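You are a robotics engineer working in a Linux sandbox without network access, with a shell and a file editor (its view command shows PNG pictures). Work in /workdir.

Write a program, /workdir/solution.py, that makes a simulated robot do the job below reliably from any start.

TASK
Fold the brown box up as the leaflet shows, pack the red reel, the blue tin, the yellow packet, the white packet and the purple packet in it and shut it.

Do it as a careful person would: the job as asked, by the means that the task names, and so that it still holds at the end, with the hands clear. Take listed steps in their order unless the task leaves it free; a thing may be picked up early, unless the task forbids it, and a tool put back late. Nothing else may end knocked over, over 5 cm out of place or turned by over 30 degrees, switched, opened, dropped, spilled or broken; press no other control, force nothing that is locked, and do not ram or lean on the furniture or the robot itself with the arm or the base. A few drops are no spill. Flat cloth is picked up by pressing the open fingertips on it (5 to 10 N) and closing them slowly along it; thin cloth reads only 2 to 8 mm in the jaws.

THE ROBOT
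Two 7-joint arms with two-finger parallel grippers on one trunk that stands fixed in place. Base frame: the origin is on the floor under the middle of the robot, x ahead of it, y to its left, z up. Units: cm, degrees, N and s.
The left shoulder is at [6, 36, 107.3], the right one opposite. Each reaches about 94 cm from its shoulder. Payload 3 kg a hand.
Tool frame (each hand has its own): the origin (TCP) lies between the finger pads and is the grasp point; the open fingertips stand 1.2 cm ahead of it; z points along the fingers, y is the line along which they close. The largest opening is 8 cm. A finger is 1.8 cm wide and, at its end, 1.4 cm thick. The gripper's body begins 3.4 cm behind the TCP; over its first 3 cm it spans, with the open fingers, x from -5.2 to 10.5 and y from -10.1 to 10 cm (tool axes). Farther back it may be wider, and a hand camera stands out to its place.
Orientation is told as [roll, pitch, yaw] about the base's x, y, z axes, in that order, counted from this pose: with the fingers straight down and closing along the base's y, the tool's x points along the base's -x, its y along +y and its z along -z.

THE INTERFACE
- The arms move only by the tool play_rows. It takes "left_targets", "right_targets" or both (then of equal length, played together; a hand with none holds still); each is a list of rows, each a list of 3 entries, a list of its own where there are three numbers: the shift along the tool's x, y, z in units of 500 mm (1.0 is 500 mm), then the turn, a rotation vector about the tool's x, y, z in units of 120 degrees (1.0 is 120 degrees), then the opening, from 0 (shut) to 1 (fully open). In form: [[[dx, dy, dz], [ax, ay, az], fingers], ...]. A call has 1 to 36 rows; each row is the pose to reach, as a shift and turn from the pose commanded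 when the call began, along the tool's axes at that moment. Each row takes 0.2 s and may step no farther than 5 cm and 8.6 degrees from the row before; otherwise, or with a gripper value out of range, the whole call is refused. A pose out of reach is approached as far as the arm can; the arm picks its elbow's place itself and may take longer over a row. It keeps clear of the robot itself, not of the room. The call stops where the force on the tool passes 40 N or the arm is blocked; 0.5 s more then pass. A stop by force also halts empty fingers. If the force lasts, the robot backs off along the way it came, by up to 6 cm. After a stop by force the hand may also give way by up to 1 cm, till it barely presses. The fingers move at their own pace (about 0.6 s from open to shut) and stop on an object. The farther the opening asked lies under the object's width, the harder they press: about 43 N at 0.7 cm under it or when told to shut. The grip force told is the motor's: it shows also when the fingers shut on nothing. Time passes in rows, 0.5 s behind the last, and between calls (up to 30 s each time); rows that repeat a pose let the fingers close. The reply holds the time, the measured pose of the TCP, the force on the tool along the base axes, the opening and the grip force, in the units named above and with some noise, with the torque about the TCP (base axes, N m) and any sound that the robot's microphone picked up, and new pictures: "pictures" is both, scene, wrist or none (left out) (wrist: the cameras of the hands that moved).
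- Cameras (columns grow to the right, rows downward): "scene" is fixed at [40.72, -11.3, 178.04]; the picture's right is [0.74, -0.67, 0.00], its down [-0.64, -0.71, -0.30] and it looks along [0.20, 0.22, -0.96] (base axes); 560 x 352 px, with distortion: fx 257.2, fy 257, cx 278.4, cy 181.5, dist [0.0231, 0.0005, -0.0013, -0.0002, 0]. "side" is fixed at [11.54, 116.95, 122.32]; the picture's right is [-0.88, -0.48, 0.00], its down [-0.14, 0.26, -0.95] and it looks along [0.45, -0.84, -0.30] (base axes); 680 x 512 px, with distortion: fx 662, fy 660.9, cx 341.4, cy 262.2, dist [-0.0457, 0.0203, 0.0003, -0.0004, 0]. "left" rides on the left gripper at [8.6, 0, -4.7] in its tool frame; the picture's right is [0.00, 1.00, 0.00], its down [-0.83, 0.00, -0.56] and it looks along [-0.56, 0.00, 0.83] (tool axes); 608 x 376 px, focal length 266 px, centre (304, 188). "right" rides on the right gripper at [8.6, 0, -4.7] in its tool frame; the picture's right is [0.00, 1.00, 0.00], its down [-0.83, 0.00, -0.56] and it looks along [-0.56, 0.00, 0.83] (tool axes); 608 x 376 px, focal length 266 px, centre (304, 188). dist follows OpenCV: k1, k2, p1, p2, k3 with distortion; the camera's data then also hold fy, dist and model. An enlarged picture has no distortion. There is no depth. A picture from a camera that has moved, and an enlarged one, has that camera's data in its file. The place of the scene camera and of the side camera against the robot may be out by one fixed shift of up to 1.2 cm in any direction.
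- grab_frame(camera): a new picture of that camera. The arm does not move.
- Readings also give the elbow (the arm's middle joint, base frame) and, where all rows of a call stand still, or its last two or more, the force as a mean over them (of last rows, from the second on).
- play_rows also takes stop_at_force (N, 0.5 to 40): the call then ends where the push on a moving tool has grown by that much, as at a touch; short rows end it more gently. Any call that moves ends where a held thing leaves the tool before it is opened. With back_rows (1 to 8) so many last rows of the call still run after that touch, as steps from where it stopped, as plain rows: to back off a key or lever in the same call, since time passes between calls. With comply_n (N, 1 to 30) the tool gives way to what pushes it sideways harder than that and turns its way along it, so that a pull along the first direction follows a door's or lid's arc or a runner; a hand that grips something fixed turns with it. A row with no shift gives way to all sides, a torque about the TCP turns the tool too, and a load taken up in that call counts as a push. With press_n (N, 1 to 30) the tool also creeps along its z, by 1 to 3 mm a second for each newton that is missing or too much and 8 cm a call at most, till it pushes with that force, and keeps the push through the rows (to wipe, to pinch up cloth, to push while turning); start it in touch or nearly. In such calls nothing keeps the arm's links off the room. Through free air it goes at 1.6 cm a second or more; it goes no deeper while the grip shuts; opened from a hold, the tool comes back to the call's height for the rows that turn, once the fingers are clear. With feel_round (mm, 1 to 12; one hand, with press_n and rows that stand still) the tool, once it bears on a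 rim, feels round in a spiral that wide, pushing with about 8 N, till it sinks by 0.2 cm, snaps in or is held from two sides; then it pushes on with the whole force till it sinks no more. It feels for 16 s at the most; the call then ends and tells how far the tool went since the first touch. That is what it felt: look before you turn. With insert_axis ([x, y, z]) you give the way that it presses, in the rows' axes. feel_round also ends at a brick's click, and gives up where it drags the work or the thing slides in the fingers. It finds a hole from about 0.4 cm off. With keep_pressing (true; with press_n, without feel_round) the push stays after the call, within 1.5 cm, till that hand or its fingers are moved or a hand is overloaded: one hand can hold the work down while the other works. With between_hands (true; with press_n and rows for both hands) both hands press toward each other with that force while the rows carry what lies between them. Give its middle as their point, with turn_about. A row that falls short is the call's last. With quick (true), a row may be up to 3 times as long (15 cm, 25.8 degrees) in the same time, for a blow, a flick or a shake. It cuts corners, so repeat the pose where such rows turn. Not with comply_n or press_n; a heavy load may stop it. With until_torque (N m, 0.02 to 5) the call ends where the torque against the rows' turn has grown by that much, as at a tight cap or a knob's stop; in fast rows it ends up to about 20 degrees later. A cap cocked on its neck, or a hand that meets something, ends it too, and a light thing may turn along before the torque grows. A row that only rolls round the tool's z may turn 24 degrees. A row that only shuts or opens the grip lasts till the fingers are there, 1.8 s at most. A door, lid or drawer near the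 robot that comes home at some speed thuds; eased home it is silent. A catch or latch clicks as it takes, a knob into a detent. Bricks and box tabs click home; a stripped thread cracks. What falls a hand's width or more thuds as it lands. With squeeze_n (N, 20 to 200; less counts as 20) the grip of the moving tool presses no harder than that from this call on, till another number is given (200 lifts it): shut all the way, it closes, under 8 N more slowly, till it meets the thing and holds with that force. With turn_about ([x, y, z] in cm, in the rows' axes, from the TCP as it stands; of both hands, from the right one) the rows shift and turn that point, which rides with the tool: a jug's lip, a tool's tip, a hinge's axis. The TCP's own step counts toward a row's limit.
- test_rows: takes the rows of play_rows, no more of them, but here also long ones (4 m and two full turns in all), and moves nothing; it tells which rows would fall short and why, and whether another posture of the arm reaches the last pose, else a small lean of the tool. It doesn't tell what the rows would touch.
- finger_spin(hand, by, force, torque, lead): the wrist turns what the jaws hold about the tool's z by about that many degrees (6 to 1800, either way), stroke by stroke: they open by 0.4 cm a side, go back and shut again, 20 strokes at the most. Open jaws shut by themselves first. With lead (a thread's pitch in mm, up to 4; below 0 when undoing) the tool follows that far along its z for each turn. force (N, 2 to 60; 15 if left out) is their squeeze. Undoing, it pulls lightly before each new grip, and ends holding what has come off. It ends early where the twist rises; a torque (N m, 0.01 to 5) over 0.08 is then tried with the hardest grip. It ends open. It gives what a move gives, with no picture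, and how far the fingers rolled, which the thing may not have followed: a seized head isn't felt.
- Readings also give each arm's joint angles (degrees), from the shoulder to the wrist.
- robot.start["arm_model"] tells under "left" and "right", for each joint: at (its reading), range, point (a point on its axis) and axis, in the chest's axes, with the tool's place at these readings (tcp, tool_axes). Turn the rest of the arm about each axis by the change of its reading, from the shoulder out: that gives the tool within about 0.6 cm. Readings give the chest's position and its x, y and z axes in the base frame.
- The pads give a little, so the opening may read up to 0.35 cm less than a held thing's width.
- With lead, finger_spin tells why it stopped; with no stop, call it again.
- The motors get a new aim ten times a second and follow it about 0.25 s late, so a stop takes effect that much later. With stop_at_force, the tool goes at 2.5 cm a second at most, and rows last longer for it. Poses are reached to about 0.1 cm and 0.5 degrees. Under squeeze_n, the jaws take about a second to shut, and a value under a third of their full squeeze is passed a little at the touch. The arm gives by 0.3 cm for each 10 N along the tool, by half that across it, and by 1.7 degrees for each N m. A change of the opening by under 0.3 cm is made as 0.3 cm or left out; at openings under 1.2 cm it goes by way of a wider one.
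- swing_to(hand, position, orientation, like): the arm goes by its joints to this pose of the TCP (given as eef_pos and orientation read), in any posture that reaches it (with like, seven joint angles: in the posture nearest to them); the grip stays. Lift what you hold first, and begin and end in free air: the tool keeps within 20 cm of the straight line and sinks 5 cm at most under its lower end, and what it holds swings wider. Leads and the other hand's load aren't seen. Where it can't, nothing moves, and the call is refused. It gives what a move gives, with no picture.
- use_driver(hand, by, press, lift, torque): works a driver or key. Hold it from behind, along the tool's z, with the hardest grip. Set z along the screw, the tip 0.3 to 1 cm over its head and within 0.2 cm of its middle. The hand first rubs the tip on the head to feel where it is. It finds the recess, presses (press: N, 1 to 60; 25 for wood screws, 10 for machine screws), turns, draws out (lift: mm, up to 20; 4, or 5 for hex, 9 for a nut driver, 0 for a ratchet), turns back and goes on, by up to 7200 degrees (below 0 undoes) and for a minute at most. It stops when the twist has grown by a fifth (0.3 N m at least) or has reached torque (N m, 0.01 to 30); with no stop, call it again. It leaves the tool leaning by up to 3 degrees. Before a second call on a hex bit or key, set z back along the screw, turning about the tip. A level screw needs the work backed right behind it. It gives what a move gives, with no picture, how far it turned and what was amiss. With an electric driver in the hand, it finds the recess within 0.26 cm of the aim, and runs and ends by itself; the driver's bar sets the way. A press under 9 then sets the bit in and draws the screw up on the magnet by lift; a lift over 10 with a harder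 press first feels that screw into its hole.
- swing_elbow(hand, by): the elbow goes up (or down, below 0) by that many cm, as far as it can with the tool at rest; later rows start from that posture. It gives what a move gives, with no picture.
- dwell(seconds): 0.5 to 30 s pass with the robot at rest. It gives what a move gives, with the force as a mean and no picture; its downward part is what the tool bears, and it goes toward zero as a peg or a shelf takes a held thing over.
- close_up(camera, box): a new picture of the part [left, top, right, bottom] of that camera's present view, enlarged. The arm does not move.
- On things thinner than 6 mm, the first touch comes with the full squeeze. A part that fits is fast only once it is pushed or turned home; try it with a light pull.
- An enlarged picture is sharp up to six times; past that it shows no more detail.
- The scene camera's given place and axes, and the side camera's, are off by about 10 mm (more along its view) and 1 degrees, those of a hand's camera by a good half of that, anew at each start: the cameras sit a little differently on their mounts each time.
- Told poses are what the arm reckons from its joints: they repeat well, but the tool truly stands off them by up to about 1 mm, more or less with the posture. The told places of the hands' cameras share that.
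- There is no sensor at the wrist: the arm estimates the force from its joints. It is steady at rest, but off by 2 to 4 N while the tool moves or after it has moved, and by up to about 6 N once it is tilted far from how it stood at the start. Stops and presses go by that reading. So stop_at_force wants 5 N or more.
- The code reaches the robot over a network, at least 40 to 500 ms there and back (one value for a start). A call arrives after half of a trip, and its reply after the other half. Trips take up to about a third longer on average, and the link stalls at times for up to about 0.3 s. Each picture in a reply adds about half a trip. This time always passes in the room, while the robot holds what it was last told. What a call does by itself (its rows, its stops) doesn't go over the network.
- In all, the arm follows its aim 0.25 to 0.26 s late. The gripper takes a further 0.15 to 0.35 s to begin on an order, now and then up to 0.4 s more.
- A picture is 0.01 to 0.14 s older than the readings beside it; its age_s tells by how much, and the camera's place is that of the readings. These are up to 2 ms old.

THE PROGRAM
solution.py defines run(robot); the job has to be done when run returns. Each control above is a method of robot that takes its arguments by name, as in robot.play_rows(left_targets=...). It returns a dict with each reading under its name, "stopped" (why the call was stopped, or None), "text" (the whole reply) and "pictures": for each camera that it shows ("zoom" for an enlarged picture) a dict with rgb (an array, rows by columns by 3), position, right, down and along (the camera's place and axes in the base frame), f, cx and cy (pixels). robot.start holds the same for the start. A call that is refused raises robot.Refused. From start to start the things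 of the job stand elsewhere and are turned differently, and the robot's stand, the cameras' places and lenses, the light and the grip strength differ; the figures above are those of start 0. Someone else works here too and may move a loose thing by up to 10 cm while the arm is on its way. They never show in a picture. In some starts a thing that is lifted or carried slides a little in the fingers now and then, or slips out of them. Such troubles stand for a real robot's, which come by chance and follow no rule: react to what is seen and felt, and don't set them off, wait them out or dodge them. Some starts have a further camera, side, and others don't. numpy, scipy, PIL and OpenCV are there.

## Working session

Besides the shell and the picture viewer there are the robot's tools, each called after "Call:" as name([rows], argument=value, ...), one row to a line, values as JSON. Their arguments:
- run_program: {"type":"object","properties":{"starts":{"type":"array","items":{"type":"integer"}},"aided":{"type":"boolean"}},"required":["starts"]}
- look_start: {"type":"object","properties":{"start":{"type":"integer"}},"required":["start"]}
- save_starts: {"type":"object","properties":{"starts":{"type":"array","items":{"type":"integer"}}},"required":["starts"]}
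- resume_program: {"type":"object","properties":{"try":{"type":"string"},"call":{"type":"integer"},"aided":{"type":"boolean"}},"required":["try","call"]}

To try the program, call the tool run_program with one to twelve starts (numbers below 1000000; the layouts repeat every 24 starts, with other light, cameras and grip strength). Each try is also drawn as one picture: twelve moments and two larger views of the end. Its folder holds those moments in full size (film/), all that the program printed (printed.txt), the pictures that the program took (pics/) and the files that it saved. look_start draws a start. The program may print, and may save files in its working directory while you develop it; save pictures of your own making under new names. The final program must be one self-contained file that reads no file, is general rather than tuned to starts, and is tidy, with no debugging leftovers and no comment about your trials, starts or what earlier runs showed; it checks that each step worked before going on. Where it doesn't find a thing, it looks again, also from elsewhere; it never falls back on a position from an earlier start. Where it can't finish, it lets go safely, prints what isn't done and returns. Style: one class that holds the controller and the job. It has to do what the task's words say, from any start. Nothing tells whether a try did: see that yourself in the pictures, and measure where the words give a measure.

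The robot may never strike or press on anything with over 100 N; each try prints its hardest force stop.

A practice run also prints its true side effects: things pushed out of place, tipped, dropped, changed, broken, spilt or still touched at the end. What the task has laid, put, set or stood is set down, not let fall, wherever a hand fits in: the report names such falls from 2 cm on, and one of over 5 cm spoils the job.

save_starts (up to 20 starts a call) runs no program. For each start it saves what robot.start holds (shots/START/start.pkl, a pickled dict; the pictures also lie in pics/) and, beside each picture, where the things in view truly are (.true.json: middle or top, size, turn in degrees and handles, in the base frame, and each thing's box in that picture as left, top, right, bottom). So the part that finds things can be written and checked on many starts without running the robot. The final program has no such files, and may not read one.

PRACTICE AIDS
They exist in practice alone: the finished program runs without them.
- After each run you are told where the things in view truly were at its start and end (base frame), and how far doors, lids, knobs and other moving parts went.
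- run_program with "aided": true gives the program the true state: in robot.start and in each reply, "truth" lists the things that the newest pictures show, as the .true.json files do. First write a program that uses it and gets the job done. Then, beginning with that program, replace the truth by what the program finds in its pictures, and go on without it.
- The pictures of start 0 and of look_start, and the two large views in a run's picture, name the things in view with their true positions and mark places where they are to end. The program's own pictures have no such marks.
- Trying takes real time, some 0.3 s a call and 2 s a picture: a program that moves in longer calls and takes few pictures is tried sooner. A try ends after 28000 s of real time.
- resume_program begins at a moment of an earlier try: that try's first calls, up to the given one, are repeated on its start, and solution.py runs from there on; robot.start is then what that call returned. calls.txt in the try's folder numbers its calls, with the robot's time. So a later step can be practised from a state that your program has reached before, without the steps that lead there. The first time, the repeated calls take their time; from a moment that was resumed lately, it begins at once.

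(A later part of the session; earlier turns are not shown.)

Call:
run_program(starts=[218,201,203,205,213,216,220,221], aided=true)

```text
start 218: the program ran to its end; ended at 1276 s after 510 calls; force stops 0; side effects: none; picture: runs/087_start218/film.png
truly, at the start (base frame, cm): brown box middle [65.5, -5.1, 74.1], turned 163.0 degrees; red reel middle [54.5, 26.0, 74.9], turned -163.0 degrees; brown box inside top [65.5, -5.3, 74.3], turned 163.0 degrees; blue tin middle [71.3, 38.0, 74.9], turned 32.0 degrees; yellow packet middle [85.9, 16.3, 74.9], turned 38.0 degrees; white packet middle [70.6, -45.6, 74.8], turned -75.0 degrees; purple packet middle [56.9, -49.0, 74.9], turned 76.0 degrees; brown box right lid wing middle [47.7, -23.1, 74.1], turned to 0.0 degrees (shut 90.0, open 0.0); brown box right back ear middle [50.0, -12.1, 74.1], turned to 0.0 degrees (shut 90.0, open 0.0); brown box lid middle [59.0, -26.3, 74.1], turned to 0.0 degrees (shut 90.0, open 0.0); brown box back wall middle [62.2, -15.9, 74.1], turned to -0.0 degrees (shut 90.0, open 0.0); brown box right front ear middle [56.6, 9.4, 74.1], turned to -0.0 degrees (shut 90.0, open 0.0); brown box lid flap middle [55.9, -36.2, 74.1], turned to 0.0 degrees (shut 90.0, open 0.0); brown box wall top middle [69.8, 8.6, 74.1], turned to -0.0 degrees (shut 90.0, open 0.0); brown box inner wall middle [70.6, 11.4, 74.1], turned to -0.0 degrees (shut 90.0, open 0.0); brown box right side middle [53.3, -1.3, 74.1], turned to 0.0 degrees (shut 90.0, open 0.0)
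truly, at the end (base frame, cm): brown box middle [57.4, 3.0, 74.1], turned -180.0 degrees; red reel middle [61.7, -1.5, 75.2], turned 158.0 degrees; brown box inside top [57.5, 2.8, 74.3], turned -180.0 degrees; blue tin middle [53.1, -1.6, 75.2], turned -11.0 degrees; yellow packet middle [51.9, 6.1, 75.2], turned -88.0 degrees; white packet middle [56.4, 5.0, 75.1], turned -88.0 degrees; purple packet middle [62.6, 6.3, 75.2], turned 91.0 degrees; brown box wall top middle [57.4, 11.4, 79.5], turned to 87.9 degrees (shut 90.0, open 0.0); brown box lid flap middle [57.4, 10.5, 77.3], turned to 87.7 degrees (shut 90.0, open 0.0); brown box front wall middle [57.4, 11.7, 76.8], turned to 89.5 degrees (shut 90.0, open 0.0); brown box inner wall middle [57.4, 11.0, 76.9], turned to 91.3 degrees (shut 90.0, open 0.0); brown box left front ear middle [64.6, 11.4, 76.8], turned to 89.6 degrees (shut 90.0, open 0.0); brown box right front ear middle [50.2, 11.3, 76.8], turned to 89.6 degrees (shut 90.0, open 0.0); brown box lid middle [57.5, 2.3, 79.5], turned to 92.0 degrees (shut 90.0, open 0.0); brown box left lid wing middle [67.0, 2.7, 77.4], turned to 95.1 degrees (shut 90.0, open 0.0); brown box left side middle [67.6, 3.1, 76.8], turned to 90.2 degrees (shut 90.0, open 0.0)
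truly, parts that move: brown box right lid wing turns from 90 (shut) to 0 (open) degrees: 0 at the start, 0 to 162.4 on the way, 95.5 at the end; brown box right back ear turns from 90 (shut) to 0 (open) degrees: 0 at the start, -24.2 to 164.9 on the way, 89.9 at the end; brown box lid turns from 90 (shut) to 0 (open) degrees: 0 at the start, -1.7 to 92 on the way, 92 at the end; brown box back wall turns from 90 (shut) to 0 (open) degrees: -0 at the start, -0 to 90.6 on the way, 87.5 at the end; brown box right front ear turns from 90 (shut) to 0 (open) degrees: -0 at the start, -24.3 to 143.6 on the way, 89.6 at the end; brown box lid flap turns from 90 (shut) to 0 (open) degrees: 0 at the start, 0 to 135.2 on the way, 87.7 at the end; brown box wall top turns from 90 (shut) to 0 (open) degrees: -0 at the start, -0 to 98.4 on the way, 87.9 at the end; brown box inner wall turns from 90 (shut) to 0 (open) degrees: -0 at the start, -0 to 109.4 on the way, 91.3 at the end
The box is folded, packed and shut.

start 201: the program ran to its end; ended at 1298 s after 508 calls; force stops 0; side effects: none; picture: runs/087_start201/film.png
truly, at the start (base frame, cm): brown box middle [66.5, 3.1, 74.1], turned 153.0 degrees; red reel middle [76.9, 34.7, 74.9], turned -82.0 degrees; brown box inside top [66.4, 2.9, 74.3], turned 153.0 degrees; blue tin middle [93.0, 42.9, 74.9], turned 72.0 degrees; yellow packet middle [64.1, 34.8, 74.9], turned -116.0 degrees; white packet middle [90.7, -40.4, 74.8], turned -73.0 degrees; purple packet middle [64.8, -38.3, 74.9], turned -97.0 degrees; brown box lid middle [56.5, -16.7, 74.1], turned to -0.0 degrees (shut 90.0, open 0.0); brown box right lid wing middle [45.8, -11.6, 74.1], turned to 0.0 degrees (shut 90.0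, open 0.0); brown box back wall middle [61.3, -7.0, 74.1], turned to -0.0 degrees (shut 90.0, open 0.0); brown box lid flap middle [51.8, -25.9, 74.1], turned to 0.0 degrees (shut 90.0, open 0.0); brown box right back ear middle [50.0, -1.2, 74.1], turned to 0.0 degrees (shut 90.0, open 0.0); brown box left lid wing middle [66.8, -22.3, 74.1], turned to 0.0 degrees (shut 90.0, open 0.0); brown box left back ear middle [72.8, -12.8, 74.1], turned to 0.0 degrees (shut 90.0, open 0.0); brown box right front ear middle [60.2, 18.9, 74.1], turned to -0.0 degrees (shut 90.0, open 0.0); brown box right side middle [55.0, 8.9, 74.1], turned to 0.0 degrees (shut 90.0, open 0.0)
truly, at the end (base frame, cm): brown box middle [62.5, 2.6, 74.1], turned 180.0 degrees; red reel middle [66.7, -2.1, 75.2], turned -123.0 degrees; brown box inside top [62.5, 2.4, 74.3], turned 180.0 degrees; blue tin middle [58.1, -2.3, 75.2], turned 27.0 degrees; yellow packet middle [56.9, 5.5, 75.2], turned -90.0 degrees; white packet middle [61.3, 4.4, 75.1], turned 89.0 degrees; purple packet middle [67.8, 5.5, 75.2], turned -90.0 degrees; brown box wall top middle [62.5, 10.9, 79.5], turned to 87.7 degrees (shut 90.0, open 0.0); brown box front wall middle [62.5, 11.2, 76.8], turned to 89.5 degrees (shut 90.0, open 0.0); brown box lid flap middle [62.5, 10.1, 77.3], turned to 87.5 degrees (shut 90.0, open 0.0); brown box inner wall middle [62.5, 10.5, 76.9], turned to 91.5 degrees (shut 90.0, open 0.0); brown box left front ear middle [69.7, 10.9, 76.8], turned to 89.6 degrees (shut 90.0, open 0.0); brown box right front ear middle [55.3, 10.9, 76.8], turned to 89.6 degrees (shut 90.0, open 0.0); brown box lid middle [62.5, 1.8, 79.5], turned to 92.2 degrees (shut 90.0, open 0.0); brown box left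 lid wing middle [72.0, 2.2, 77.4], turned to 96.5 degrees (shut 90.0, open 0.0); brown box left side middle [72.6, 2.5, 76.8], turned to 90.2 degrees (shut 90.0, open 0.0)
truly, parts that move: brown box lid turns from 90 (shut) to 0 (open) degrees: -0 at the start, -1.8 to 92.2 on the way, 92.2 at the end; brown box right lid wing turns from 90 (shut) to 0 (open) degrees: 0 at the start, 0 to 160.2 on the way, 94.4 at the end; brown box back wall turns from 90 (shut) to 0 (open) degrees: -0 at the start, -0 to 90.6 on the way, 87.8 at the end; brown box lid flap turns from 90 (shut) to 0 (open) degrees: 0 at the start, 0 to 134.9 on the way, 87.5 at the end; brown box right back ear turns from 90 (shut) to 0 (open) degrees: 0 at the start, -25.5 to 162.1 on the way, 90 at the end; brown box left lid wing turns from 90 (shut) to 0 (open) degrees: 0 at the start, 0 to 163.3 on the way, 96.5 at the end; brown box left back ear turns from 90 (shut) to 0 (open) degrees: 0 at the start, -26.7 to 160.4 on the way, 92.4 at the end; brown box right front ear turns from 90 (shut) to 0 (open) degrees: -0 at the start, -25.6 to 144 on the way, 89.6 at the end
The box is folded, packed and shut.

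start 203: the program ran to its end; ended at 1502 s after 634 calls; force stops 5, the hardest at 46 N; side effects: none; picture: runs/087_start203/film.png
truly, at the start (base frame, cm): brown box middle [64.5, 11.7, 74.1], turned 176.0 degrees; red reel middle [70.8, 39.1, 74.9], turned 61.0 degrees; brown box inside top [64.5, 11.5, 74.3], turned 176.0 degrees; blue tin middle [50.8, 50.3, 74.9], turned -101.0 degrees; yellow packet middle [84.8, 42.5, 74.9], turned 101.0 degrees; white packet middle [73.2, -29.2, 74.8], turned -129.0 degrees; purple packet middle [55.2, -41.6, 74.9], turned 6.0 degrees; brown box right lid wing middle [51.4, -10.0, 74.1], turned to 0.0 degrees (shut 90.0, open 0.0); brown box lid middle [63.2, -10.4, 74.1], turned to 0.0 degrees (shut 90.0, open 0.0); brown box lid flap middle [62.5, -20.7, 74.1], turned to 0.0 degrees (shut 90.0, open 0.0); brown box right back ear middle [51.1, 1.3, 74.1], turned to 0.0 degrees (shut 90.0, open 0.0); brown box back wall middle [63.8, 0.4, 74.1], turned to -0.0 degrees (shut 90.0, open 0.0); brown box inner wall middle [65.6, 28.9, 74.1], turned to -0.0 degrees (shut 90.0, open 0.0); brown box wall top middle [65.4, 26.0, 74.1], turned to -0.0 degrees (shut 90.0, open 0.0); brown box front wall middle [65.2, 23.0, 74.1], turned to -0.0 degrees (shut 90.0, open 0.0); brown box right front ear middle [52.5, 23.7, 74.1], turned to -0.0 degrees (shut 90.0, open 0.0)
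truly, at the end (base frame, cm): brown box middle [45.2, -35.5, 74.1], turned -174.0 degrees; red reel middle [52.8, -37.5, 75.2], turned 33.0 degrees; brown box inside top [45.2, -35.7, 74.3], turned -174.0 degrees; blue tin middle [47.5, -36.6, 75.2], turned -4.0 degrees; yellow packet middle [40.0, -31.9, 75.2], turned 97.0 degrees; white packet middle [46.8, -30.8, 75.1], turned -84.0 degrees; purple packet middle [52.6, -30.9, 75.2], turned 96.0 degrees; brown box lid flap middle [48.5, -65.0, 77.2], turned to 103.0 degrees (shut 90.0, open 0.0); brown box left lid wing middle [57.0, -56.7, 76.9], turned to 97.1 degrees (shut 90.0, open 0.0); brown box right lid wing middle [38.2, -58.8, 76.9], turned to 95.1 degrees (shut 90.0, open 0.0); brown box lid middle [47.6, -57.5, 74.9], turned to -3.7 degrees (shut 90.0, open 0.0); brown box left back ear middle [53.3, -43.1, 76.8], turned to 88.8 degrees (shut 90.0, open 0.0); brown box back wall middle [46.4, -46.8, 74.4], turned to 5.3 degrees (shut 90.0, open 0.0); brown box right back ear middle [38.9, -44.7, 76.8], turned to 88.4 degrees (shut 90.0, open 0.0); brown box left side middle [55.3, -34.4, 76.8], turned to 90.1 degrees (shut 90.0, open 0.0); brown box right side middle [35.0, -36.7, 76.8], turned to 89.2 degrees (shut 90.0, open 0.0)
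truly, parts that move: brown box right lid wing turns from 90 (shut) to 0 (open) degrees: 0 at the start, 0 to 161.5 on the way, 95.1 at the end; brown box lid turns from 90 (shut) to 0 (open) degrees: 0 at the start, -14.5 to 14.6 on the way, -3.7 at the end; brown box lid flap turns from 90 (shut) to 0 (open) degrees: 0 at the start, 0 to 172 on the way, 103 at the end; brown box right back ear turns from 90 (shut) to 0 (open) degrees: 0 at the start, -25.4 to 162.9 on the way, 88.4 at the end; brown box back wall turns from 90 (shut) to 0 (open) degrees: -0 at the start, -3.6 to 90.5 on the way, 5.3 at the end; brown box inner wall turns from 90 (shut) to 0 (open) degrees: -0 at the start, -0 to 107.8 on the way, 91.2 at the end; brown box wall top turns from 90 (shut) to 0 (open) degrees: -0 at the start, -0 to 97.9 on the way, 88 at the end; brown box front wall turns from 90 (shut) to 0 (open) degrees: -0 at the start, -0.6 to 90.7 on the way, 89.5 at the end
Stopped, as it found no way there; nothing moved. Not done: shut the box, push the box onto the table.

start 205: the program ran to its end; ended at 1262 s after 527 calls; force stops 2, the hardest at 44 N; side effects: none; picture: runs/087_start205/film.png
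truly, at the start (base frame, cm): brown box middle [67.5, -7.8, 74.1], turned 161.0 degrees; red reel middle [56.0, 31.1, 74.9], turned -145.0 degrees; brown box inside top [67.4, -7.9, 74.3], turned 161.0 degrees; blue tin middle [65.7, 26.3, 74.9], turned -126.0 degrees; yellow packet middle [82.6, 18.7, 74.9], turned -12.0 degrees; white packet middle [70.5, -48.4, 74.8], turned -119.0 degrees; purple packet middle [93.1, -41.9, 74.9], turned 47.0 degrees; brown box right front ear middle [59.0, 7.0, 74.1], turned to -0.0 degrees (shut 90.0, open 0.0); brown box right side middle [55.3, -3.6, 74.1], turned to 0.0 degrees (shut 90.0, open 0.0); brown box inner wall middle [73.0, 8.6, 74.1], turned to -0.0 degrees (shut 90.0, open 0.0); brown box wall top middle [72.1, 5.8, 74.1], turned to -0.0 degrees (shut 90.0, open 0.0); brown box front wall middle [71.1, 3.0, 74.1], turned to -0.0 degrees (shut 90.0, open 0.0); brown box right back ear middle [51.7, -14.3, 74.1], turned to 0.0 degrees (shut 90.0, open 0.0); brown box lid flap middle [57.0, -38.5, 74.1], turned to 0.0 degrees (shut 90.0, open 0.0)
truly, at the end (base frame, cm): brown box middle [57.4, 2.7, 74.1], turned -180.0 degrees; red reel middle [61.5, -1.7, 75.2], turned 174.0 degrees; brown box inside top [57.4, 2.6, 74.3], turned -180.0 degrees; blue tin middle [52.8, -2.2, 75.2], turned -170.0 degrees; yellow packet middle [51.7, 5.8, 75.2], turned -90.0 degrees; white packet middle [56.1, 4.7, 75.1], turned 90.0 degrees; purple packet middle [62.7, 5.9, 75.2], turned 92.0 degrees; brown box wall top middle [57.3, 11.1, 79.5], turned to 89.1 degrees (shut 90.0, open 0.0); brown box lid flap middle [57.3, 10.3, 77.3], turned to 87.7 degrees (shut 90.0, open 0.0); brown box front wall middle [57.3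, 11.4, 76.8], turned to 89.5 degrees (shut 90.0, open 0.0); brown box inner wall middle [57.3, 10.7, 76.9], turned to 90.1 degrees (shut 90.0, open 0.0); brown box left front ear middle [64.5, 11.1, 76.8], turned to 89.6 degrees (shut 90.0, open 0.0); brown box right front ear middle [50.1, 11.0, 76.8], turned to 89.6 degrees (shut 90.0, open 0.0); brown box lid middle [57.4, 2.0, 79.5], turned to 92.0 degrees (shut 90.0, open 0.0); brown box left lid wing middle [66.8, 2.5, 77.5], turned to 96.2 degrees (shut 90.0, open 0.0); brown box left side middle [67.5, 2.8, 76.8], turned to 90.4 degrees (shut 90.0, open 0.0)
truly, parts that move: brown box right front ear turns from 90 (shut) to 0 (open) degrees: -0 at the start, -24 to 143.5 on the way, 89.6 at the end; brown box right side turns from 90 (shut) to 0 (open) degrees: 0 at the start, 0 to 144.9 on the way, 90.8 at the end; brown box inner wall turns from 90 (shut) to 0 (open) degrees: -0 at the start, -0 to 103.9 on the way, 90.1 at the end; brown box wall top turns from 90 (shut) to 0 (open) degrees: -0 at the start, -0 to 98 on the way, 89.1 at the end; brown box front wall turns from 90 (shut) to 0 (open) degrees: -0 at the start, -0.6 to 90.5 on the way, 89.5 at the end; brown box right back ear turns from 90 (shut) to 0 (open) degrees: 0 at the start, -24 to 162.1 on the way, 89.5 at the end; brown box lid flap turns from 90 (shut) to 0 (open) degrees: 0 at the start, 0 to 135.8 on the way, 87.7 at the end; brown box lid turns from 90 (shut) to 0 (open) degrees: 0 at the start, -2.5 to 92 on the way, 92 at the end
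The box is folded, packed and shut.

start 213: the program ran to its end; ended at 1352 s after 491 calls; force stops 0; side effects: none; picture: runs/087_start213/film.png
truly, at the start (base frame, cm): brown box middle [67.0, -5.5, 74.1], turned 163.0 degrees; red reel middle [54.6, 26.5, 74.9], turned 51.0 degrees; brown box inside top [66.9, -5.7, 74.3], turned 163.0 degrees; blue tin middle [64.4, 41.1, 74.9], turned -53.0 degrees; yellow packet middle [71.1, 26.5, 74.9], turned 125.0 degrees; white packet middle [87.9, -49.8, 74.8], turned 175.0 degrees; purple packet middle [85.3, -36.7, 74.9], turned -93.0 degrees; brown box right front ear middle [57.9, 8.9, 74.1], turned to -0.0 degrees (shut 90.0, open 0.0); brown box lid middle [60.7, -26.8, 74.1], turned to 0.0 degrees (shut 90.0, open 0.0); brown box inner wall middle [71.9, 11.0, 74.1], turned to -0.0 degrees (shut 90.0, open 0.0); brown box lid flap middle [57.7, -36.7, 74.1], turned to 0.0 degrees (shut 90.0, open 0.0); brown box right lid wing middle [49.3, -23.7, 74.1], turned to 0.0 degrees (shut 90.0, open 0.0); brown box wall top middle [71.1, 8.2, 74.1], turned to -0.0 degrees (shut 90.0, open 0.0); brown box back wall middle [63.8, -16.4, 74.1], turned to -0.0 degrees (shut 90.0, open 0.0); brown box left lid wing middle [71.9, -30.4, 74.1], turned to 0.0 degrees (shut 90.0, open 0.0); brown box front wall middle [70.2, 5.3, 74.1], turned to -0.0 degrees (shut 90.0, open 0.0)
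truly, at the end (base frame, cm): brown box middle [57.7, 2.7, 74.1], turned -179.0 degrees; red reel middle [62.1, -1.8, 75.2], turned 11.0 degrees; brown box inside top [57.7, 2.6, 74.3], turned -179.0 degrees; blue tin middle [53.4, -1.9, 75.2], turned -95.0 degrees; yellow packet middle [52.2, 5.6, 75.2], turned 92.0 degrees; white packet middle [56.7, 4.6, 75.1], turned -89.0 degrees; purple packet middle [63.2, 5.8, 75.2], turned -89.0 degrees; brown box wall top middle [57.7, 11.1, 79.5], turned to 87.7 degrees (shut 90.0, open 0.0); brown box lid flap middle [57.7, 10.3, 77.3], turned to 87.7 degrees (shut 90.0, open 0.0); brown box front wall middle [57.7, 11.4, 76.8], turned to 89.5 degrees (shut 90.0, open 0.0); brown box inner wall middle [57.7, 10.7, 76.9], turned to 91.5 degrees (shut 90.0, open 0.0); brown box left front ear middle [64.9, 11.1, 76.8], turned to 89.6 degrees (shut 90.0, open 0.0); brown box right front ear middle [50.5, 11.0, 76.8], turned to 89.6 degrees (shut 90.0, open 0.0); brown box lid middle [57.7, 2.0, 79.5], turned to 92.0 degrees (shut 90.0, open 0.0); brown box left lid wing middle [67.2, 2.5, 77.5], turned to 95.7 degrees (shut 90.0, open 0.0); brown box left side middle [67.9, 2.8, 76.8], turned to 89.8 degrees (shut 90.0, open 0.0)
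truly, parts that move: brown box right front ear turns from 90 (shut) to 0 (open) degrees: -0 at the start, -23.9 to 144 on the way, 89.6 at the end; brown box lid turns from 90 (shut) to 0 (open) degrees: 0 at the start, -1.7 to 92 on the way, 92 at the end; brown box inner wall turns from 90 (shut) to 0 (open) degrees: -0 at the start, -0.1 to 109.6 on the way, 91.5 at the end; brown box lid flap turns from 90 (shut) to 0 (open) degrees: 0 at the start, 0 to 134.1 on the way, 87.7 at the end; brown box right lid wing turns from 90 (shut) to 0 (open) degrees: 0 at the start, 0 to 161.4 on the way, 95.3 at the end; brown box wall top turns from 90 (shut) to 0 (open) degrees: -0 at the start, -0.1 to 97.6 on the way, 87.7 at the end; brown box back wall turns from 90 (shut) to 0 (open) degrees: -0 at the start, -0 to 90.6 on the way, 87.8 at the end; brown box left lid wing turns from 90 (shut) to 0 (open) degrees: 0 at the start, 0 to 162.1 on the way, 95.7 at the end
The box is folded, packed and shut.

start 216: the program ran to its end; ended at 1233 s after 490 calls; force stops 0; side effects: none; picture: runs/087_start216/film.png
truly, at the start (base frame, cm): brown box middle [69.6, 10.2, 74.1], turned 175.0 degrees; red reel middle [62.9, 38.2, 74.9], turned 107.0 degrees; brown box inside top [69.6, 10.0, 74.3], turned 175.0 degrees; blue tin middle [69.4, 46.7, 74.9], turned -63.0 degrees; yellow packet middle [90.2, 44.9, 74.9], turned -4.0 degrees; white packet middle [72.2, -33.8, 74.8], turned 98.0 degrees; purple packet middle [60.4, -32.3, 74.9], turned 20.0 degrees; brown box right lid wing middle [56.0, -11.2, 74.1], turned to 0.0 degrees (shut 90.0, open 0.0); brown box right back ear middle [55.9, 0.0, 74.1], turned to 0.0 degrees (shut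 90.0, open 0.0); brown box lid middle [67.7, -11.9, 74.1], turned to 0.0 degrees (shut 90.0, open 0.0); brown box right side middle [56.8, 11.3, 74.1], turned to 0.0 degrees (shut 90.0, open 0.0); brown box back wall middle [68.6, -1.1, 74.1], turned to -0.0 degrees (shut 90.0, open 0.0); brown box lid flap middle [66.8, -22.2, 74.1], turned to 0.0 degrees (shut 90.0, open 0.0); brown box right front ear middle [57.8, 22.5, 74.1], turned to -0.0 degrees (shut 90.0, open 0.0); brown box left lid wing middle [79.4, -13.2, 74.1], turned to 0.0 degrees (shut 90.0, open 0.0); brown box left back ear middle [81.4, -2.1, 74.1], turned to 0.0 degrees (shut 90.0, open 0.0)
truly, at the end (base frame, cm): brown box middle [57.3, 2.8, 74.1], turned -180.0 degrees; red reel middle [61.5, -1.8, 75.2], turned 61.0 degrees; brown box inside top [57.3, 2.6, 74.3], turned -180.0 degrees; blue tin middle [52.7, -1.9, 75.2], turned -103.0 degrees; yellow packet middle [51.5, 5.8, 75.2], turned -89.0 degrees; white packet middle [56.0, 4.6, 75.1], turned -89.0 degrees; purple packet middle [62.6, 5.8, 75.2], turned 91.0 degrees; brown box wall top middle [57.2, 11.1, 79.5], turned to 88.3 degrees (shut 90.0, open 0.0); brown box lid flap middle [57.2, 10.3, 77.3], turned to 87.6 degrees (shut 90.0, open 0.0); brown box front wall middle [57.2, 11.4, 76.8], turned to 89.5 degrees (shut 90.0, open 0.0); brown box inner wall middle [57.2, 10.7, 76.9], turned to 90.9 degrees (shut 90.0, open 0.0); brown box left front ear middle [64.4, 11.2, 76.8], turned to 89.6 degrees (shut 90.0, open 0.0); brown box right front ear middle [50.0, 11.1, 76.8], turned to 89.6 degrees (shut 90.0, open 0.0); brown box lid middle [57.3, 2.1, 79.5], turned to 92.2 degrees (shut 90.0, open 0.0); brown box left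 lid wing middle [66.8, 2.5, 77.4], turned to 95.7 degrees (shut 90.0, open 0.0); brown box left side middle [67.4, 2.8, 76.8], turned to 90.1 degrees (shut 90.0, open 0.0)
truly, parts that move: brown box right lid wing turns from 90 (shut) to 0 (open) degrees: 0 at the start, 0 to 159.9 on the way, 94.1 at the end; brown box right back ear turns from 90 (shut) to 0 (open) degrees: 0 at the start, -22.3 to 160.8 on the way, 89.6 at the end; brown box lid turns from 90 (shut) to 0 (open) degrees: 0 at the start, -1.5 to 92.2 on the way, 92.2 at the end; brown box right side turns from 90 (shut) to 0 (open) degrees: 0 at the start, 0 to 144.3 on the way, 90.9 at the end; brown box back wall turns from 90 (shut) to 0 (open) degrees: -0 at the start, -0 to 90.6 on the way, 87.7 at the end; brown box lid flap turns from 90 (shut) to 0 (open) degrees: 0 at the start, 0 to 136 on the way, 87.6 at the end; brown box right front ear turns from 90 (shut) to 0 (open) degrees: -0 at the start, -22.3 to 142.2 on the way, 89.6 at the end; brown box left lid wing turns from 90 (shut) to 0 (open) degrees: 0 at the start, 0 to 162.5 on the way, 95.7 at the end
The box is folded, packed and shut.

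start 220: the program ran to its end; ended at 1287 s after 526 calls; force stops 1, the hardest at 40 N; side effects: none; picture: runs/087_start220/film.png
truly, at the start (base frame, cm): brown box middle [64.2, 3.2, 74.1], turned 161.0 degrees; red reel middle [55.6, 26.5, 74.9], turned 90.0 degrees; brown box inside top [64.2, 3.1, 74.3], turned 161.0 degrees; blue tin middle [66.7, 38.0, 74.9], turned -33.0 degrees; yellow packet middle [91.8, 35.5, 74.9], turned -98.0 degrees; white packet middle [78.7, -37.1, 74.8], turned -37.0 degrees; purple packet middle [69.5, -40.8, 74.9], turned 125.0 degrees; brown box right lid wing middle [45.8, -14.1, 74.1], turned to 0.0 degrees (shut 90.0, open 0.0); brown box lid middle [57.0, -17.7, 74.1], turned to 0.0 degrees (shut 90.0, open 0.0); brown box lid flap middle [53.6, -27.5, 74.1], turned to 0.0 degrees (shut 90.0, open 0.0); brown box right back ear middle [48.5, -3.2, 74.1], turned to 0.0 degrees (shut 90.0, open 0.0); brown box back wall middle [60.5, -7.5, 74.1], turned to -0.0 degrees (shut 90.0, open 0.0); brown box left lid wing middle [68.0, -21.9, 74.1], turned to 0.0 degrees (shut 90.0, open 0.0); brown box right front ear middle [55.8, 18.1, 74.1], turned to -0.0 degrees (shut 90.0, open 0.0); brown box left back ear middle [72.6, -11.6, 74.1], turned to 0.0 degrees (shut 90.0, open 0.0); brown box right side middle [52.1, 7.4, 74.1], turned to 0.0 degrees (shut 90.0, open 0.0)
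truly, at the end (base frame, cm): brown box middle [57.6, 2.6, 74.1], turned -180.0 degrees; red reel middle [61.8, -2.0, 75.2], turned 50.0 degrees; brown box inside top [57.6, 2.4, 74.3], turned -180.0 degrees; blue tin middle [53.2, -2.4, 75.2], turned -77.0 degrees; yellow packet middle [51.8, 5.5, 75.2], turned -89.0 degrees; white packet middle [56.2, 4.4, 75.1], turned 92.0 degrees; purple packet middle [62.8, 5.7, 75.2], turned 91.0 degrees; brown box wall top middle [57.5, 10.9, 79.5], turned to 87.2 degrees (shut 90.0, open 0.0); brown box lid flap middle [57.5, 10.1, 77.4], turned to 87.7 degrees (shut 90.0, open 0.0); brown box front wall middle [57.5, 11.3, 76.8], turned to 89.5 degrees (shut 90.0, open 0.0); brown box inner wall middle [57.5, 10.6, 76.9], turned to 92.0 degrees (shut 90.0, open 0.0); brown box left front ear middle [64.7, 11.0, 76.8], turned to 89.6 degrees (shut 90.0, open 0.0); brown box right front ear middle [50.3, 10.9, 76.8], turned to 89.6 degrees (shut 90.0, open 0.0); brown box lid middle [57.6, 1.9, 79.5], turned to 91.9 degrees (shut 90.0, open 0.0); brown box left lid wing middle [67.1, 2.3, 77.5], turned to 94.7 degrees (shut 90.0, open 0.0); brown box left side middle [67.7, 2.6, 76.8], turned to 90.1 degrees (shut 90.0, open 0.0)
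truly, parts that move: brown box right lid wing turns from 90 (shut) to 0 (open) degrees: 0 at the start, 0 to 159.8 on the way, 94 at the end; brown box lid turns from 90 (shut) to 0 (open) degrees: 0 at the start, -2 to 92 on the way, 91.9 at the end; brown box lid flap turns from 90 (shut) to 0 (open) degrees: 0 at the start, 0 to 133.9 on the way, 87.7 at the end; brown box right back ear turns from 90 (shut) to 0 (open) degrees: 0 at the start, -24.6 to 163.5 on the way, 89.8 at the end; brown box back wall turns from 90 (shut) to 0 (open) degrees: -0 at the start, -0 to 90.6 on the way, 87.8 at the end; brown box left lid wing turns from 90 (shut) to 0 (open) degrees: 0 at the start, 0 to 161.1 on the way, 94.7 at the end; brown box right front ear turns from 90 (shut) to 0 (open) degrees: -0 at the start, -24.7 to 144.6 on the way, 89.6 at the end; brown box left back ear turns from 90 (shut) to 0 (open) degrees: 0 at the start, -26.9 to 160.9 on the way, 94.1 at the end
The box is folded, packed and shut.

start 221: the program ran to its end; ended at 1212 s after 490 calls; force stops 0; side effects: none; picture: runs/087_start221/film.png
truly, at the start (base frame, cm): brown box middle [62.3, -7.5, 74.1], turned -164.0 degrees; red reel middle [76.2, 18.7, 74.9], turned -156.0 degrees; brown box inside top [62.4, -7.7, 74.3], turned -164.0 degrees; blue tin middle [85.2, 23.4, 74.9], turned -127.0 degrees; yellow packet middle [54.5, 33.5, 74.9], turned 17.0 degrees; white packet middle [73.6, -56.6, 74.8], turned -136.0 degrees; purple packet middle [61.3, -57.2, 74.9], turned -104.0 degrees; brown box right back ear middle [53.1, -21.8, 74.1], turned to 0.0 degrees (shut 90.0, open 0.0); brown box right lid wing middle [57.1, -32.3, 74.1], turned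 to 0.0 degrees (shut 90.0, open 0.0); brown box back wall middle [65.4, -18.4, 74.1], turned to -0.0 degrees (shut 90.0, open 0.0); brown box right side middle [50.0, -11.0, 74.1], turned to 0.0 degrees (shut 90.0, open 0.0); brown box lid middle [68.3, -28.8, 74.1], turned to 0.0 degrees (shut 90.0, open 0.0); brown box inner wall middle [57.6, 9.1, 74.1], turned to -0.0 degrees (shut 90.0, open 0.0); brown box wall top middle [58.4, 6.3, 74.1], turned to -0.0 degrees (shut 90.0, open 0.0); brown box front wall middle [59.2, 3.4, 74.1], turned to -0.0 degrees (shut 90.0, open 0.0); brown box left front ear middle [71.6, 6.8, 74.1], turned to -0.0 degrees (shut 90.0, open 0.0)
truly, at the end (base frame, cm): brown box middle [57.6, 2.8, 74.1], turned 180.0 degrees; red reel middle [61.7, -1.9, 75.2], turned 178.0 degrees; brown box inside top [57.6, 2.6, 74.3], turned 180.0 degrees; blue tin middle [53.1, -1.8, 75.2], turned -167.0 degrees; yellow packet middle [52.2, 5.6, 75.2], turned -91.0 degrees; white packet middle [56.6, 5.0, 75.1], turned -91.0 degrees; purple packet middle [63.0, 5.9, 75.2], turned -90.0 degrees; brown box wall top middle [57.7, 11.2, 79.5], turned to 87.6 degrees (shut 90.0, open 0.0); brown box lid flap middle [57.7, 10.3, 77.4], turned to 87.9 degrees (shut 90.0, open 0.0); brown box front wall middle [57.7, 11.5, 76.8], turned to 89.5 degrees (shut 90.0, open 0.0); brown box inner wall middle [57.7, 10.8, 76.9], turned to 91.6 degrees (shut 90.0, open 0.0); brown box left front ear middle [64.9, 11.1, 76.8], turned to 89.6 degrees (shut 90.0, open 0.0); brown box right front ear middle [50.5, 11.2, 76.7], turned to 89.6 degrees (shut 90.0, open 0.0); brown box lid middle [57.6, 2.1, 79.5], turned to 91.8 degrees (shut 90.0, open 0.0); brown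 box left lid wing middle [67.1, 2.4, 77.5], turned to 95.6 degrees (shut 90.0, open 0.0); brown box left side middle [67.8, 2.7, 76.8], turned to 90.4 degrees (shut 90.0, open 0.0)
truly, parts that move: brown box right back ear turns from 90 (shut) to 0 (open) degrees: 0 at the start, -25.1 to 161.5 on the way, 90.3 at the end; brown box right lid wing turns from 90 (shut) to 0 (open) degrees: 0 at the start, 0 to 161.5 on the way, 94.8 at the end; brown box back wall turns from 90 (shut) to 0 (open) degrees: -0 at the start, -0 to 90.6 on the way, 87.9 at the end; brown box right side turns from 90 (shut) to 0 (open) degrees: 0 at the start, 0 to 145.3 on the way, 91 at the end; brown box lid turns from 90 (shut) to 0 (open) degrees: 0 at the start, -1.8 to 91.8 on the way, 91.8 at the end; brown box inner wall turns from 90 (shut) to 0 (open) degrees: -0 at the start, -0 to 102 on the way, 91.6 at the end; brown box wall top turns from 90 (shut) to 0 (open) degrees: -0 at the start, -0 to 98.5 on the way, 87.6 at the end; brown box front wall turns from 90 (shut) to 0 (open) degrees: -0 at the start, -0 to 90.6 on the way, 89.5 at the end
The box is folded, packed and shut.
```

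```bash
cd /workdir && cp dev/good085.py solution.py; for s in 203 205 220; do echo "=== $s"; grep -n "WITHDRAW\|passed its limit\|MOVED\|blocked" runs/087_start$s/log.txt | cut -c1-190; done; sed -n '/^== 20/,$p' runs/087_start203/log.txt | cut -c1-170 | head -50
```

```text
=== 203
13:   #58 MOVED brown box [51.1, 2.3, 74.2] -> [53.3, 2.4, 80.4] in fold_side/crease/bend_far
14:   #59 MOVED brown box [53.3, 2.4, 80.4] -> [55.7, 2.4, 82.8] in fold_side/crease/bend_far
15:   #61 MOVED brown box [55.7, 2.4, 82.8] -> [52.0, 2.4, 78.2] in fold_side/crease/bend_far
44:   #236 MOVED brown box [50.6, 1.5, 74.2] -> [50.0, -0.5, 79.9] in lay_out/rock
46:   #248 ! fold_wing/crease/bend_far: stopped in row 13 (right hand): passed its limit at 40 N 
47:  #251 WITHDRAW a hand was stopped ['fold', 'fold_wing', 'crease', 'bend_far', 'go', 'move']
53:   #266 ! fold_wing/crease/bend_far: stopped in row 2 (right hand): passed its limit at 40 N 
54:  #269 WITHDRAW a hand was stopped ['fold', 'fold_wing', 'crease', 'bend_far', 'go', 'move']
60:   #285 ! fold_wing/crease/bend_far: stopped in row 4 (right hand): passed its limit at 40 N 
61:  #288 WITHDRAW a hand was stopped ['fold', 'fold_wing', 'crease', 'bend_far', 'go', 'move']
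67:   #317 MOVED brown box [50.1, 0.1, 79.4] -> [55.7, 0.2, 84.6] in fold_wing/crease/bend_far
69:   #318 MOVED brown box [55.7, 0.2, 84.6] -> [59.6, 0.2, 85.5] in fold_wing/crease/bend_far
72:   #320 MOVED brown box [59.6, 0.2, 85.5] -> [53.6, 0.3, 83.1] in fold_wing/crease/bend_far
73:   #322 MOVED brown box [52.2, 0.3, 81.7] -> [50.5, 0.3, 79.3] in fold_wing/crease/bend_far
85:   #382 MOVED brown box [50.6, 0.1, 79.2] -> [50.1, 2.0, 74.2] in stand_up/lay_out/rock
106:  #460 WITHDRAW the thing slipped out of the fingers ['pack', 'bring', 'put', 'go', 'move']
135:   #533 MOVED brown box [49.1, 3.8, 74.1] -> [49.2, 6.8, 78.1] in shut
136:   #534 ! shut: stopped in row 20 (right hand): passed its limit at 46 N 
137:  #537 WITHDRAW a hand was stopped ['attempt', 'f', 'fold', 'shut', 'go', 'move']
139:   #542 MOVED brown box [49.4, 7.6, 81.7] -> [49.6, -4.1, 83.3] in park
140:   #542 MOVED yellow packet [44.3, 7.3, 82.9] -> [45.4, -0.5, 79.8] in park
141:   #542 MOVED purple packet [54.9, 7.9, 83.1] -> [57.6, -1.8, 79.4] in park
142:   #542 ! park: heard: thud | stopped in row 9 (right hand): passed its limit at 40 N 
144:   #546 MOVED brown box [49.6, -4.1, 83.3] -> [51.5, -20.3, 80.7] in look/look/travel
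145:   #546 MOVED red reel [57.3, -4.3, 85.6] -> [59.0, -20.9, 83.4] in look/look/travel
146:   #546 MOVED blue tin [52.2, -3.5, 84.5] -> [53.9, -20.2, 82.3] in look/look/travel
147:   #546 MOVED yellow packet [45.4, -0.5, 79.8] -> [47.0, -15.9, 79.0] in look/look/travel
148:   #546 MOVED white packet [51.7, -2.5, 78.8] -> [53.5, -16.4, 77.8] in look/look/travel
149:   #546 MOVED purple packet [57.6, -1.8, 79.4] -> [59.2, -15.6, 79.4] in look/look/travel
150:   #551 MOVED brown box [51.6, -19.4, 78.7] -> [52.6, -57.8, 81.8] in look/look/park
151:   #551 MOVED red reel [59.0, -21.0, 81.1] -> [48.3, -64.2, 83.9] in look/look/park
152:   #551 MOVED blue tin [54.0, -19.8, 80.3] -> [51.6, -60.1, 83.2] in look/look/park
153:   #551 MOVED yellow packet [47.2, -14.6, 78.4] -> [58.3, -55.9, 79.5] in look/look/park
154:   #551 MOVED white packet [53.7, -15.0, 77.1] -> [54.2, -60.8, 78.0] in look/look/park
155:   #551 MOVED purple packet [59.4, -14.7, 78.8] -> [52.0, -66.3, 78.7] in look/look/park
156:   #555 MOVED brown box [52.6, -57.8, 81.8] -> [39.6, -34.5, 79.2] in look/look/travel
157:   #555 MOVED red reel [48.3, -64.2, 83.9] -> [46.2, -35.1, 83.7] in look/look/travel
158:   #555 MOVED blue tin [51.6, -60.1, 83.2] -> [41.4, -34.4, 81.4] in look/look/travel
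159:   #555 MOVED yellow packet [58.3, -55.9, 79.5] -> [35.7, -30.4, 76.2] in look/look/travel
160:   #555 MOVED white packet [54.2, -60.8, 78.0] -> [42.3, -30.7, 77.0] in look/look/travel
161:   #555 MOVED purple packet [52.0, -66.3, 78.7] -> [47.4, -29.8, 79.9] in look/look/travel
162:   #557 MOVED brown box [39.6, -34.5, 79.2] -> [39.0, -32.0, 77.0] in look/look/travel
163:   #561 MOVED brown box [39.0, -32.1, 77.0] -> [45.2, -35.5, 74.1] in look/look/park
164:   #561 MOVED yellow packet [34.6, -27.6, 75.3] -> [40.0, -31.9, 75.2] in look/look/park
165:  #564 WITHDRAW the box can't be made out ['attempt', 'f', 'fold', 'look', 'look']
171:  #584 WITHDRAW it found no way there; nothing moved ['travel', 'swing', 'call', 'call', 'call', '_answer']
178:  #597 WITHDRAW it found no way there; nothing moved ['travel', 'swing', 'call', 'call', 'call', '_answer']
185:  #610 WITHDRAW it found no way there; nothing moved ['travel', 'swing', 'call', 'call', 'call', '_answer']
192:  #623 WITHDRAW it found no way there; nothing moved ['travel', 'swing', 'call', 'call', 'call', '_answer']
=== 205
16:   #79 MOVED brown box [50.6, 2.0, 74.2] -> [52.9, 2.1, 80.5] in fold_side/crease/bend_far
17:   #80 MOVED brown box [52.9, 2.1, 80.5] -> [55.4, 2.1, 83.0] in fold_side/crease/bend_far
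18:   #82 MOVED brown box [55.5, 2.1, 83.0] -> [51.6, 2.1, 78.3] in fold_side/crease/bend_far
23:   #108 ! fold_side/crease: stopped in row 29 (right hand): passed its limit at 40 N 
24:  #111 WITHDRAW a hand was stopped ['f', 'fold', 'fold_side', 'crease', 'go', 'move']
45:   #226 ! roll_front/latch_front: stopped in row 7 (left hand): passed its limit at 44 N 
55:   #277 MOVED brown box [51.1, 2.0, 74.2] -> [50.2, -0.2, 79.9] in lay_out/rock
58:   #290 MOVED brown box [50.2, 0.1, 79.6] -> [56.0, 0.2, 84.7] in fold_wing/crease/bend_far
60:   #291 MOVED brown box [56.0, 0.2, 84.7] -> [59.9, 0.2, 85.6] in fold_wing/crease/bend_far
63:   #293 MOVED brown box [59.9, 0.2, 85.6] -> [53.8, 0.3, 83.2] in fold_wing/crease/bend_far
64:   #295 MOVED brown box [52.4, 0.4, 81.9] -> [50.8, 0.3, 79.4] in fold_wing/crease/bend_far
76:   #355 MOVED brown box [50.8, 0.3, 79.4] -> [50.2, 2.0, 74.2] in stand_up/lay_out/rock
84:   #388 MOVED blue tin [65.7, 26.3, 74.9] -> [62.4, 20.4, 74.9] in pack/bring/pick
86:  #389 WITHDRAW something is in the way of the blue tin ['pack', 'bring', 'pick']
=== 220
14:   #69 MOVED brown box [50.7, 2.1, 74.2] -> [53.0, 2.2, 80.5] in fold_side/crease/bend_far
15:   #70 MOVED brown box [53.0, 2.2, 80.5] -> [55.5, 2.2, 82.8] in fold_side/crease/bend_far
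16:   #72 MOVED brown box [55.5, 2.2, 82.8] -> [51.7, 2.2, 78.3] in fold_side/crease/bend_far
34:   #169 ! fold_ear: stopped in row 5 (left hand): passed its limit at 40 N 
35:  #172 WITHDRAW a hand was stopped ['attempt', 'f', 'fold', 'fold_ear', 'go', 'move']
50:   #273 MOVED brown box [50.5, 1.7, 74.2] -> [50.3, -0.4, 79.9] in lay_out/rock
52:   #286 MOVED brown box [50.2, -0.1, 79.6] -> [56.0, -0.1, 84.7] in fold_wing/crease/bend_far
53:   #287 MOVED brown box [56.0, -0.1, 84.7] -> [59.9, -0.1, 85.6] in fold_wing/crease/bend_far
54:   #289 MOVED brown box [59.9, -0.1, 85.6] -> [53.8, 0.1, 83.2] in fold_wing/crease/bend_far
55:   #291 MOVED brown box [52.6, 0.1, 82.0] -> [50.7, 0.2, 79.4] in fold_wing/crease/bend_far
67:   #351 MOVED brown box [50.8, 0.2, 79.4] -> [50.1, 2.0, 74.2] in stand_up/lay_out/rock
76:   #384 MOVED blue tin [66.7, 38.0, 74.9] -> [74.5, 33.6, 74.9] in pack/bring/pick
77:  #387 WITHDRAW the blue tin isn't in the fingers ['pack', 'bring', 'pick', 'check_grip']
== 20 shut the box (call 528, t 1313)
   #533 MOVED brown box [49.1, 3.8, 74.1] -> [49.2, 6.8, 78.1] in shut
   #534 ! shut: stopped in row 20 (right hand): passed its limit at 46 N 
  #537 WITHDRAW a hand was stopped ['attempt', 'f', 'fold', 'shut', 'go', 'move']
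  #537 t1333  [49.4, 7.8, 78.1] -178.0 28 BaWa=90 LiFl=172
   #542 MOVED brown box [49.4, 7.6, 81.7] -> [49.6, -4.1, 83.3] in park
   #542 MOVED yellow packet [44.3, 7.3, 82.9] -> [45.4, -0.5, 79.8] in park
   #542 MOVED purple packet [54.9, 7.9, 83.1] -> [57.6, -1.8, 79.4] in park
   #542 ! park: heard: thud | stopped in row 9 (right hand): passed its limit at 40 N 
== 20 shut the box (call 545, t 1342)
   #546 MOVED brown box [49.6, -4.1, 83.3] -> [51.5, -20.3, 80.7] in look/look/travel
   #546 MOVED red reel [57.3, -4.3, 85.6] -> [59.0, -20.9, 83.4] in look/look/travel
   #546 MOVED blue tin [52.2, -3.5, 84.5] -> [53.9, -20.2, 82.3] in look/look/travel
   #546 MOVED yellow packet [45.4, -0.5, 79.8] -> [47.0, -15.9, 79.0] in look/look/travel
   #546 MOVED white packet [51.7, -2.5, 78.8] -> [53.5, -16.4, 77.8] in look/look/travel
   #546 MOVED purple packet [57.6, -1.8, 79.4] -> [59.2, -15.6, 79.4] in look/look/travel
   #551 MOVED brown box [51.6, -19.4, 78.7] -> [52.6, -57.8, 81.8] in look/look/park
   #551 MOVED red reel [59.0, -21.0, 81.1] -> [48.3, -64.2, 83.9] in look/look/park
   #551 MOVED blue tin [54.0, -19.8, 80.3] -> [51.6, -60.1, 83.2] in look/look/park
   #551 MOVED yellow packet [47.2, -14.6, 78.4] -> [58.3, -55.9, 79.5] in look/look/park
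   #551 MOVED white packet [53.7, -15.0, 77.1] -> [54.2, -60.8, 78.0] in look/look/park
   #551 MOVED purple packet [59.4, -14.7, 78.8] -> [52.0, -66.3, 78.7] in look/look/park
   #555 MOVED brown box [52.6, -57.8, 81.8] -> [39.6, -34.5, 79.2] in look/look/travel
   #555 MOVED red reel [48.3, -64.2, 83.9] -> [46.2, -35.1, 83.7] in look/look/travel
   #555 MOVED blue tin [51.6, -60.1, 83.2] -> [41.4, -34.4, 81.4] in look/look/travel
   #555 MOVED yellow packet [58.3, -55.9, 79.5] -> [35.7, -30.4, 76.2] in look/look/travel
   #555 MOVED white packet [54.2, -60.8, 78.0] -> [42.3, -30.7, 77.0] in look/look/travel
   #555 MOVED purple packet [52.0, -66.3, 78.7] -> [47.4, -29.8, 79.9] in look/look/travel
   #557 MOVED brown box [39.6, -34.5, 79.2] -> [39.0, -32.0, 77.0] in look/look/travel
   #561 MOVED brown box [39.0, -32.1, 77.0] -> [45.2, -35.5, 74.1] in look/look/park
   #561 MOVED yellow packet [34.6, -27.6, 75.3] -> [40.0, -31.9, 75.2] in look/look/park
  #564 WITHDRAW the box can't be made out ['attempt', 'f', 'fold', 'look', 'look']
  #564 t1366  [45.2, -35.5, 74.1] -174.0 0 BaWa=5 lBaEa=89 Li=-4 LiFl=103 rBaEa=88
== 20 shut the box (call 569, t 1373)
  #583 t1392 look [ 43.62 -37.05 276.3 ] n(192, 0) other0 [45.2, -35.5, 74.1] -174.0 0 
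   measure lid 88
   #584 ! shut/travel: left hand out of reach: row 16 (row 16: the arm would meet the other arm; short by 1.8 cm and 4.0 degrees) | right hand out of reach: row 16 (row 1
  #584 WITHDRAW it found no way there; nothing moved ['travel', 'swing', 'call', 'call', 'call', '_answer']
  #584 t1398  [45.2, -35.5, 74.1] -174.0 0 
   #589 ! park: left hand out of reach: row 1 (row 1: the arm would meet the other arm; short by 1.8 cm and 0.0 degrees) | right hand out of reach: row 1 (row 1: the arm 
== 20 shut the box (call 591, t 1416)
  #596 t1422 look [ 43.86 -37.02 276.01] n(79, 0) other0 [45.2, -35.5, 74.1] -174.0 0 
   measure lid 76 -3.7
   #597 ! shut/travel: right hand out of reach: row 13 (row 13: the arm would meet the other arm; short by 0.4 cm and 1.0 degrees)
  #597 WITHDRAW it found no way there; nothing moved ['travel', 'swing', 'call', 'call', 'call', '_answer']
  #597 t1427  [45.2, -35.5, 74.1] -174.0 0 
   #602 ! park: left hand out of reach: row 1 (row 1: the arm would meet the other arm; short by 1.2 cm and 0.0 degrees) | right hand out of reach: row 1 (row 1: the arm 
== 20 shut the box (call 604, t 1444)
  #609 t1451 look [ 43.83 -37.03 276.01] n(77, 0) other0 [45.2, -35.5, 74.1] -174.0 0 
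   measure lid 76 -3.7
```

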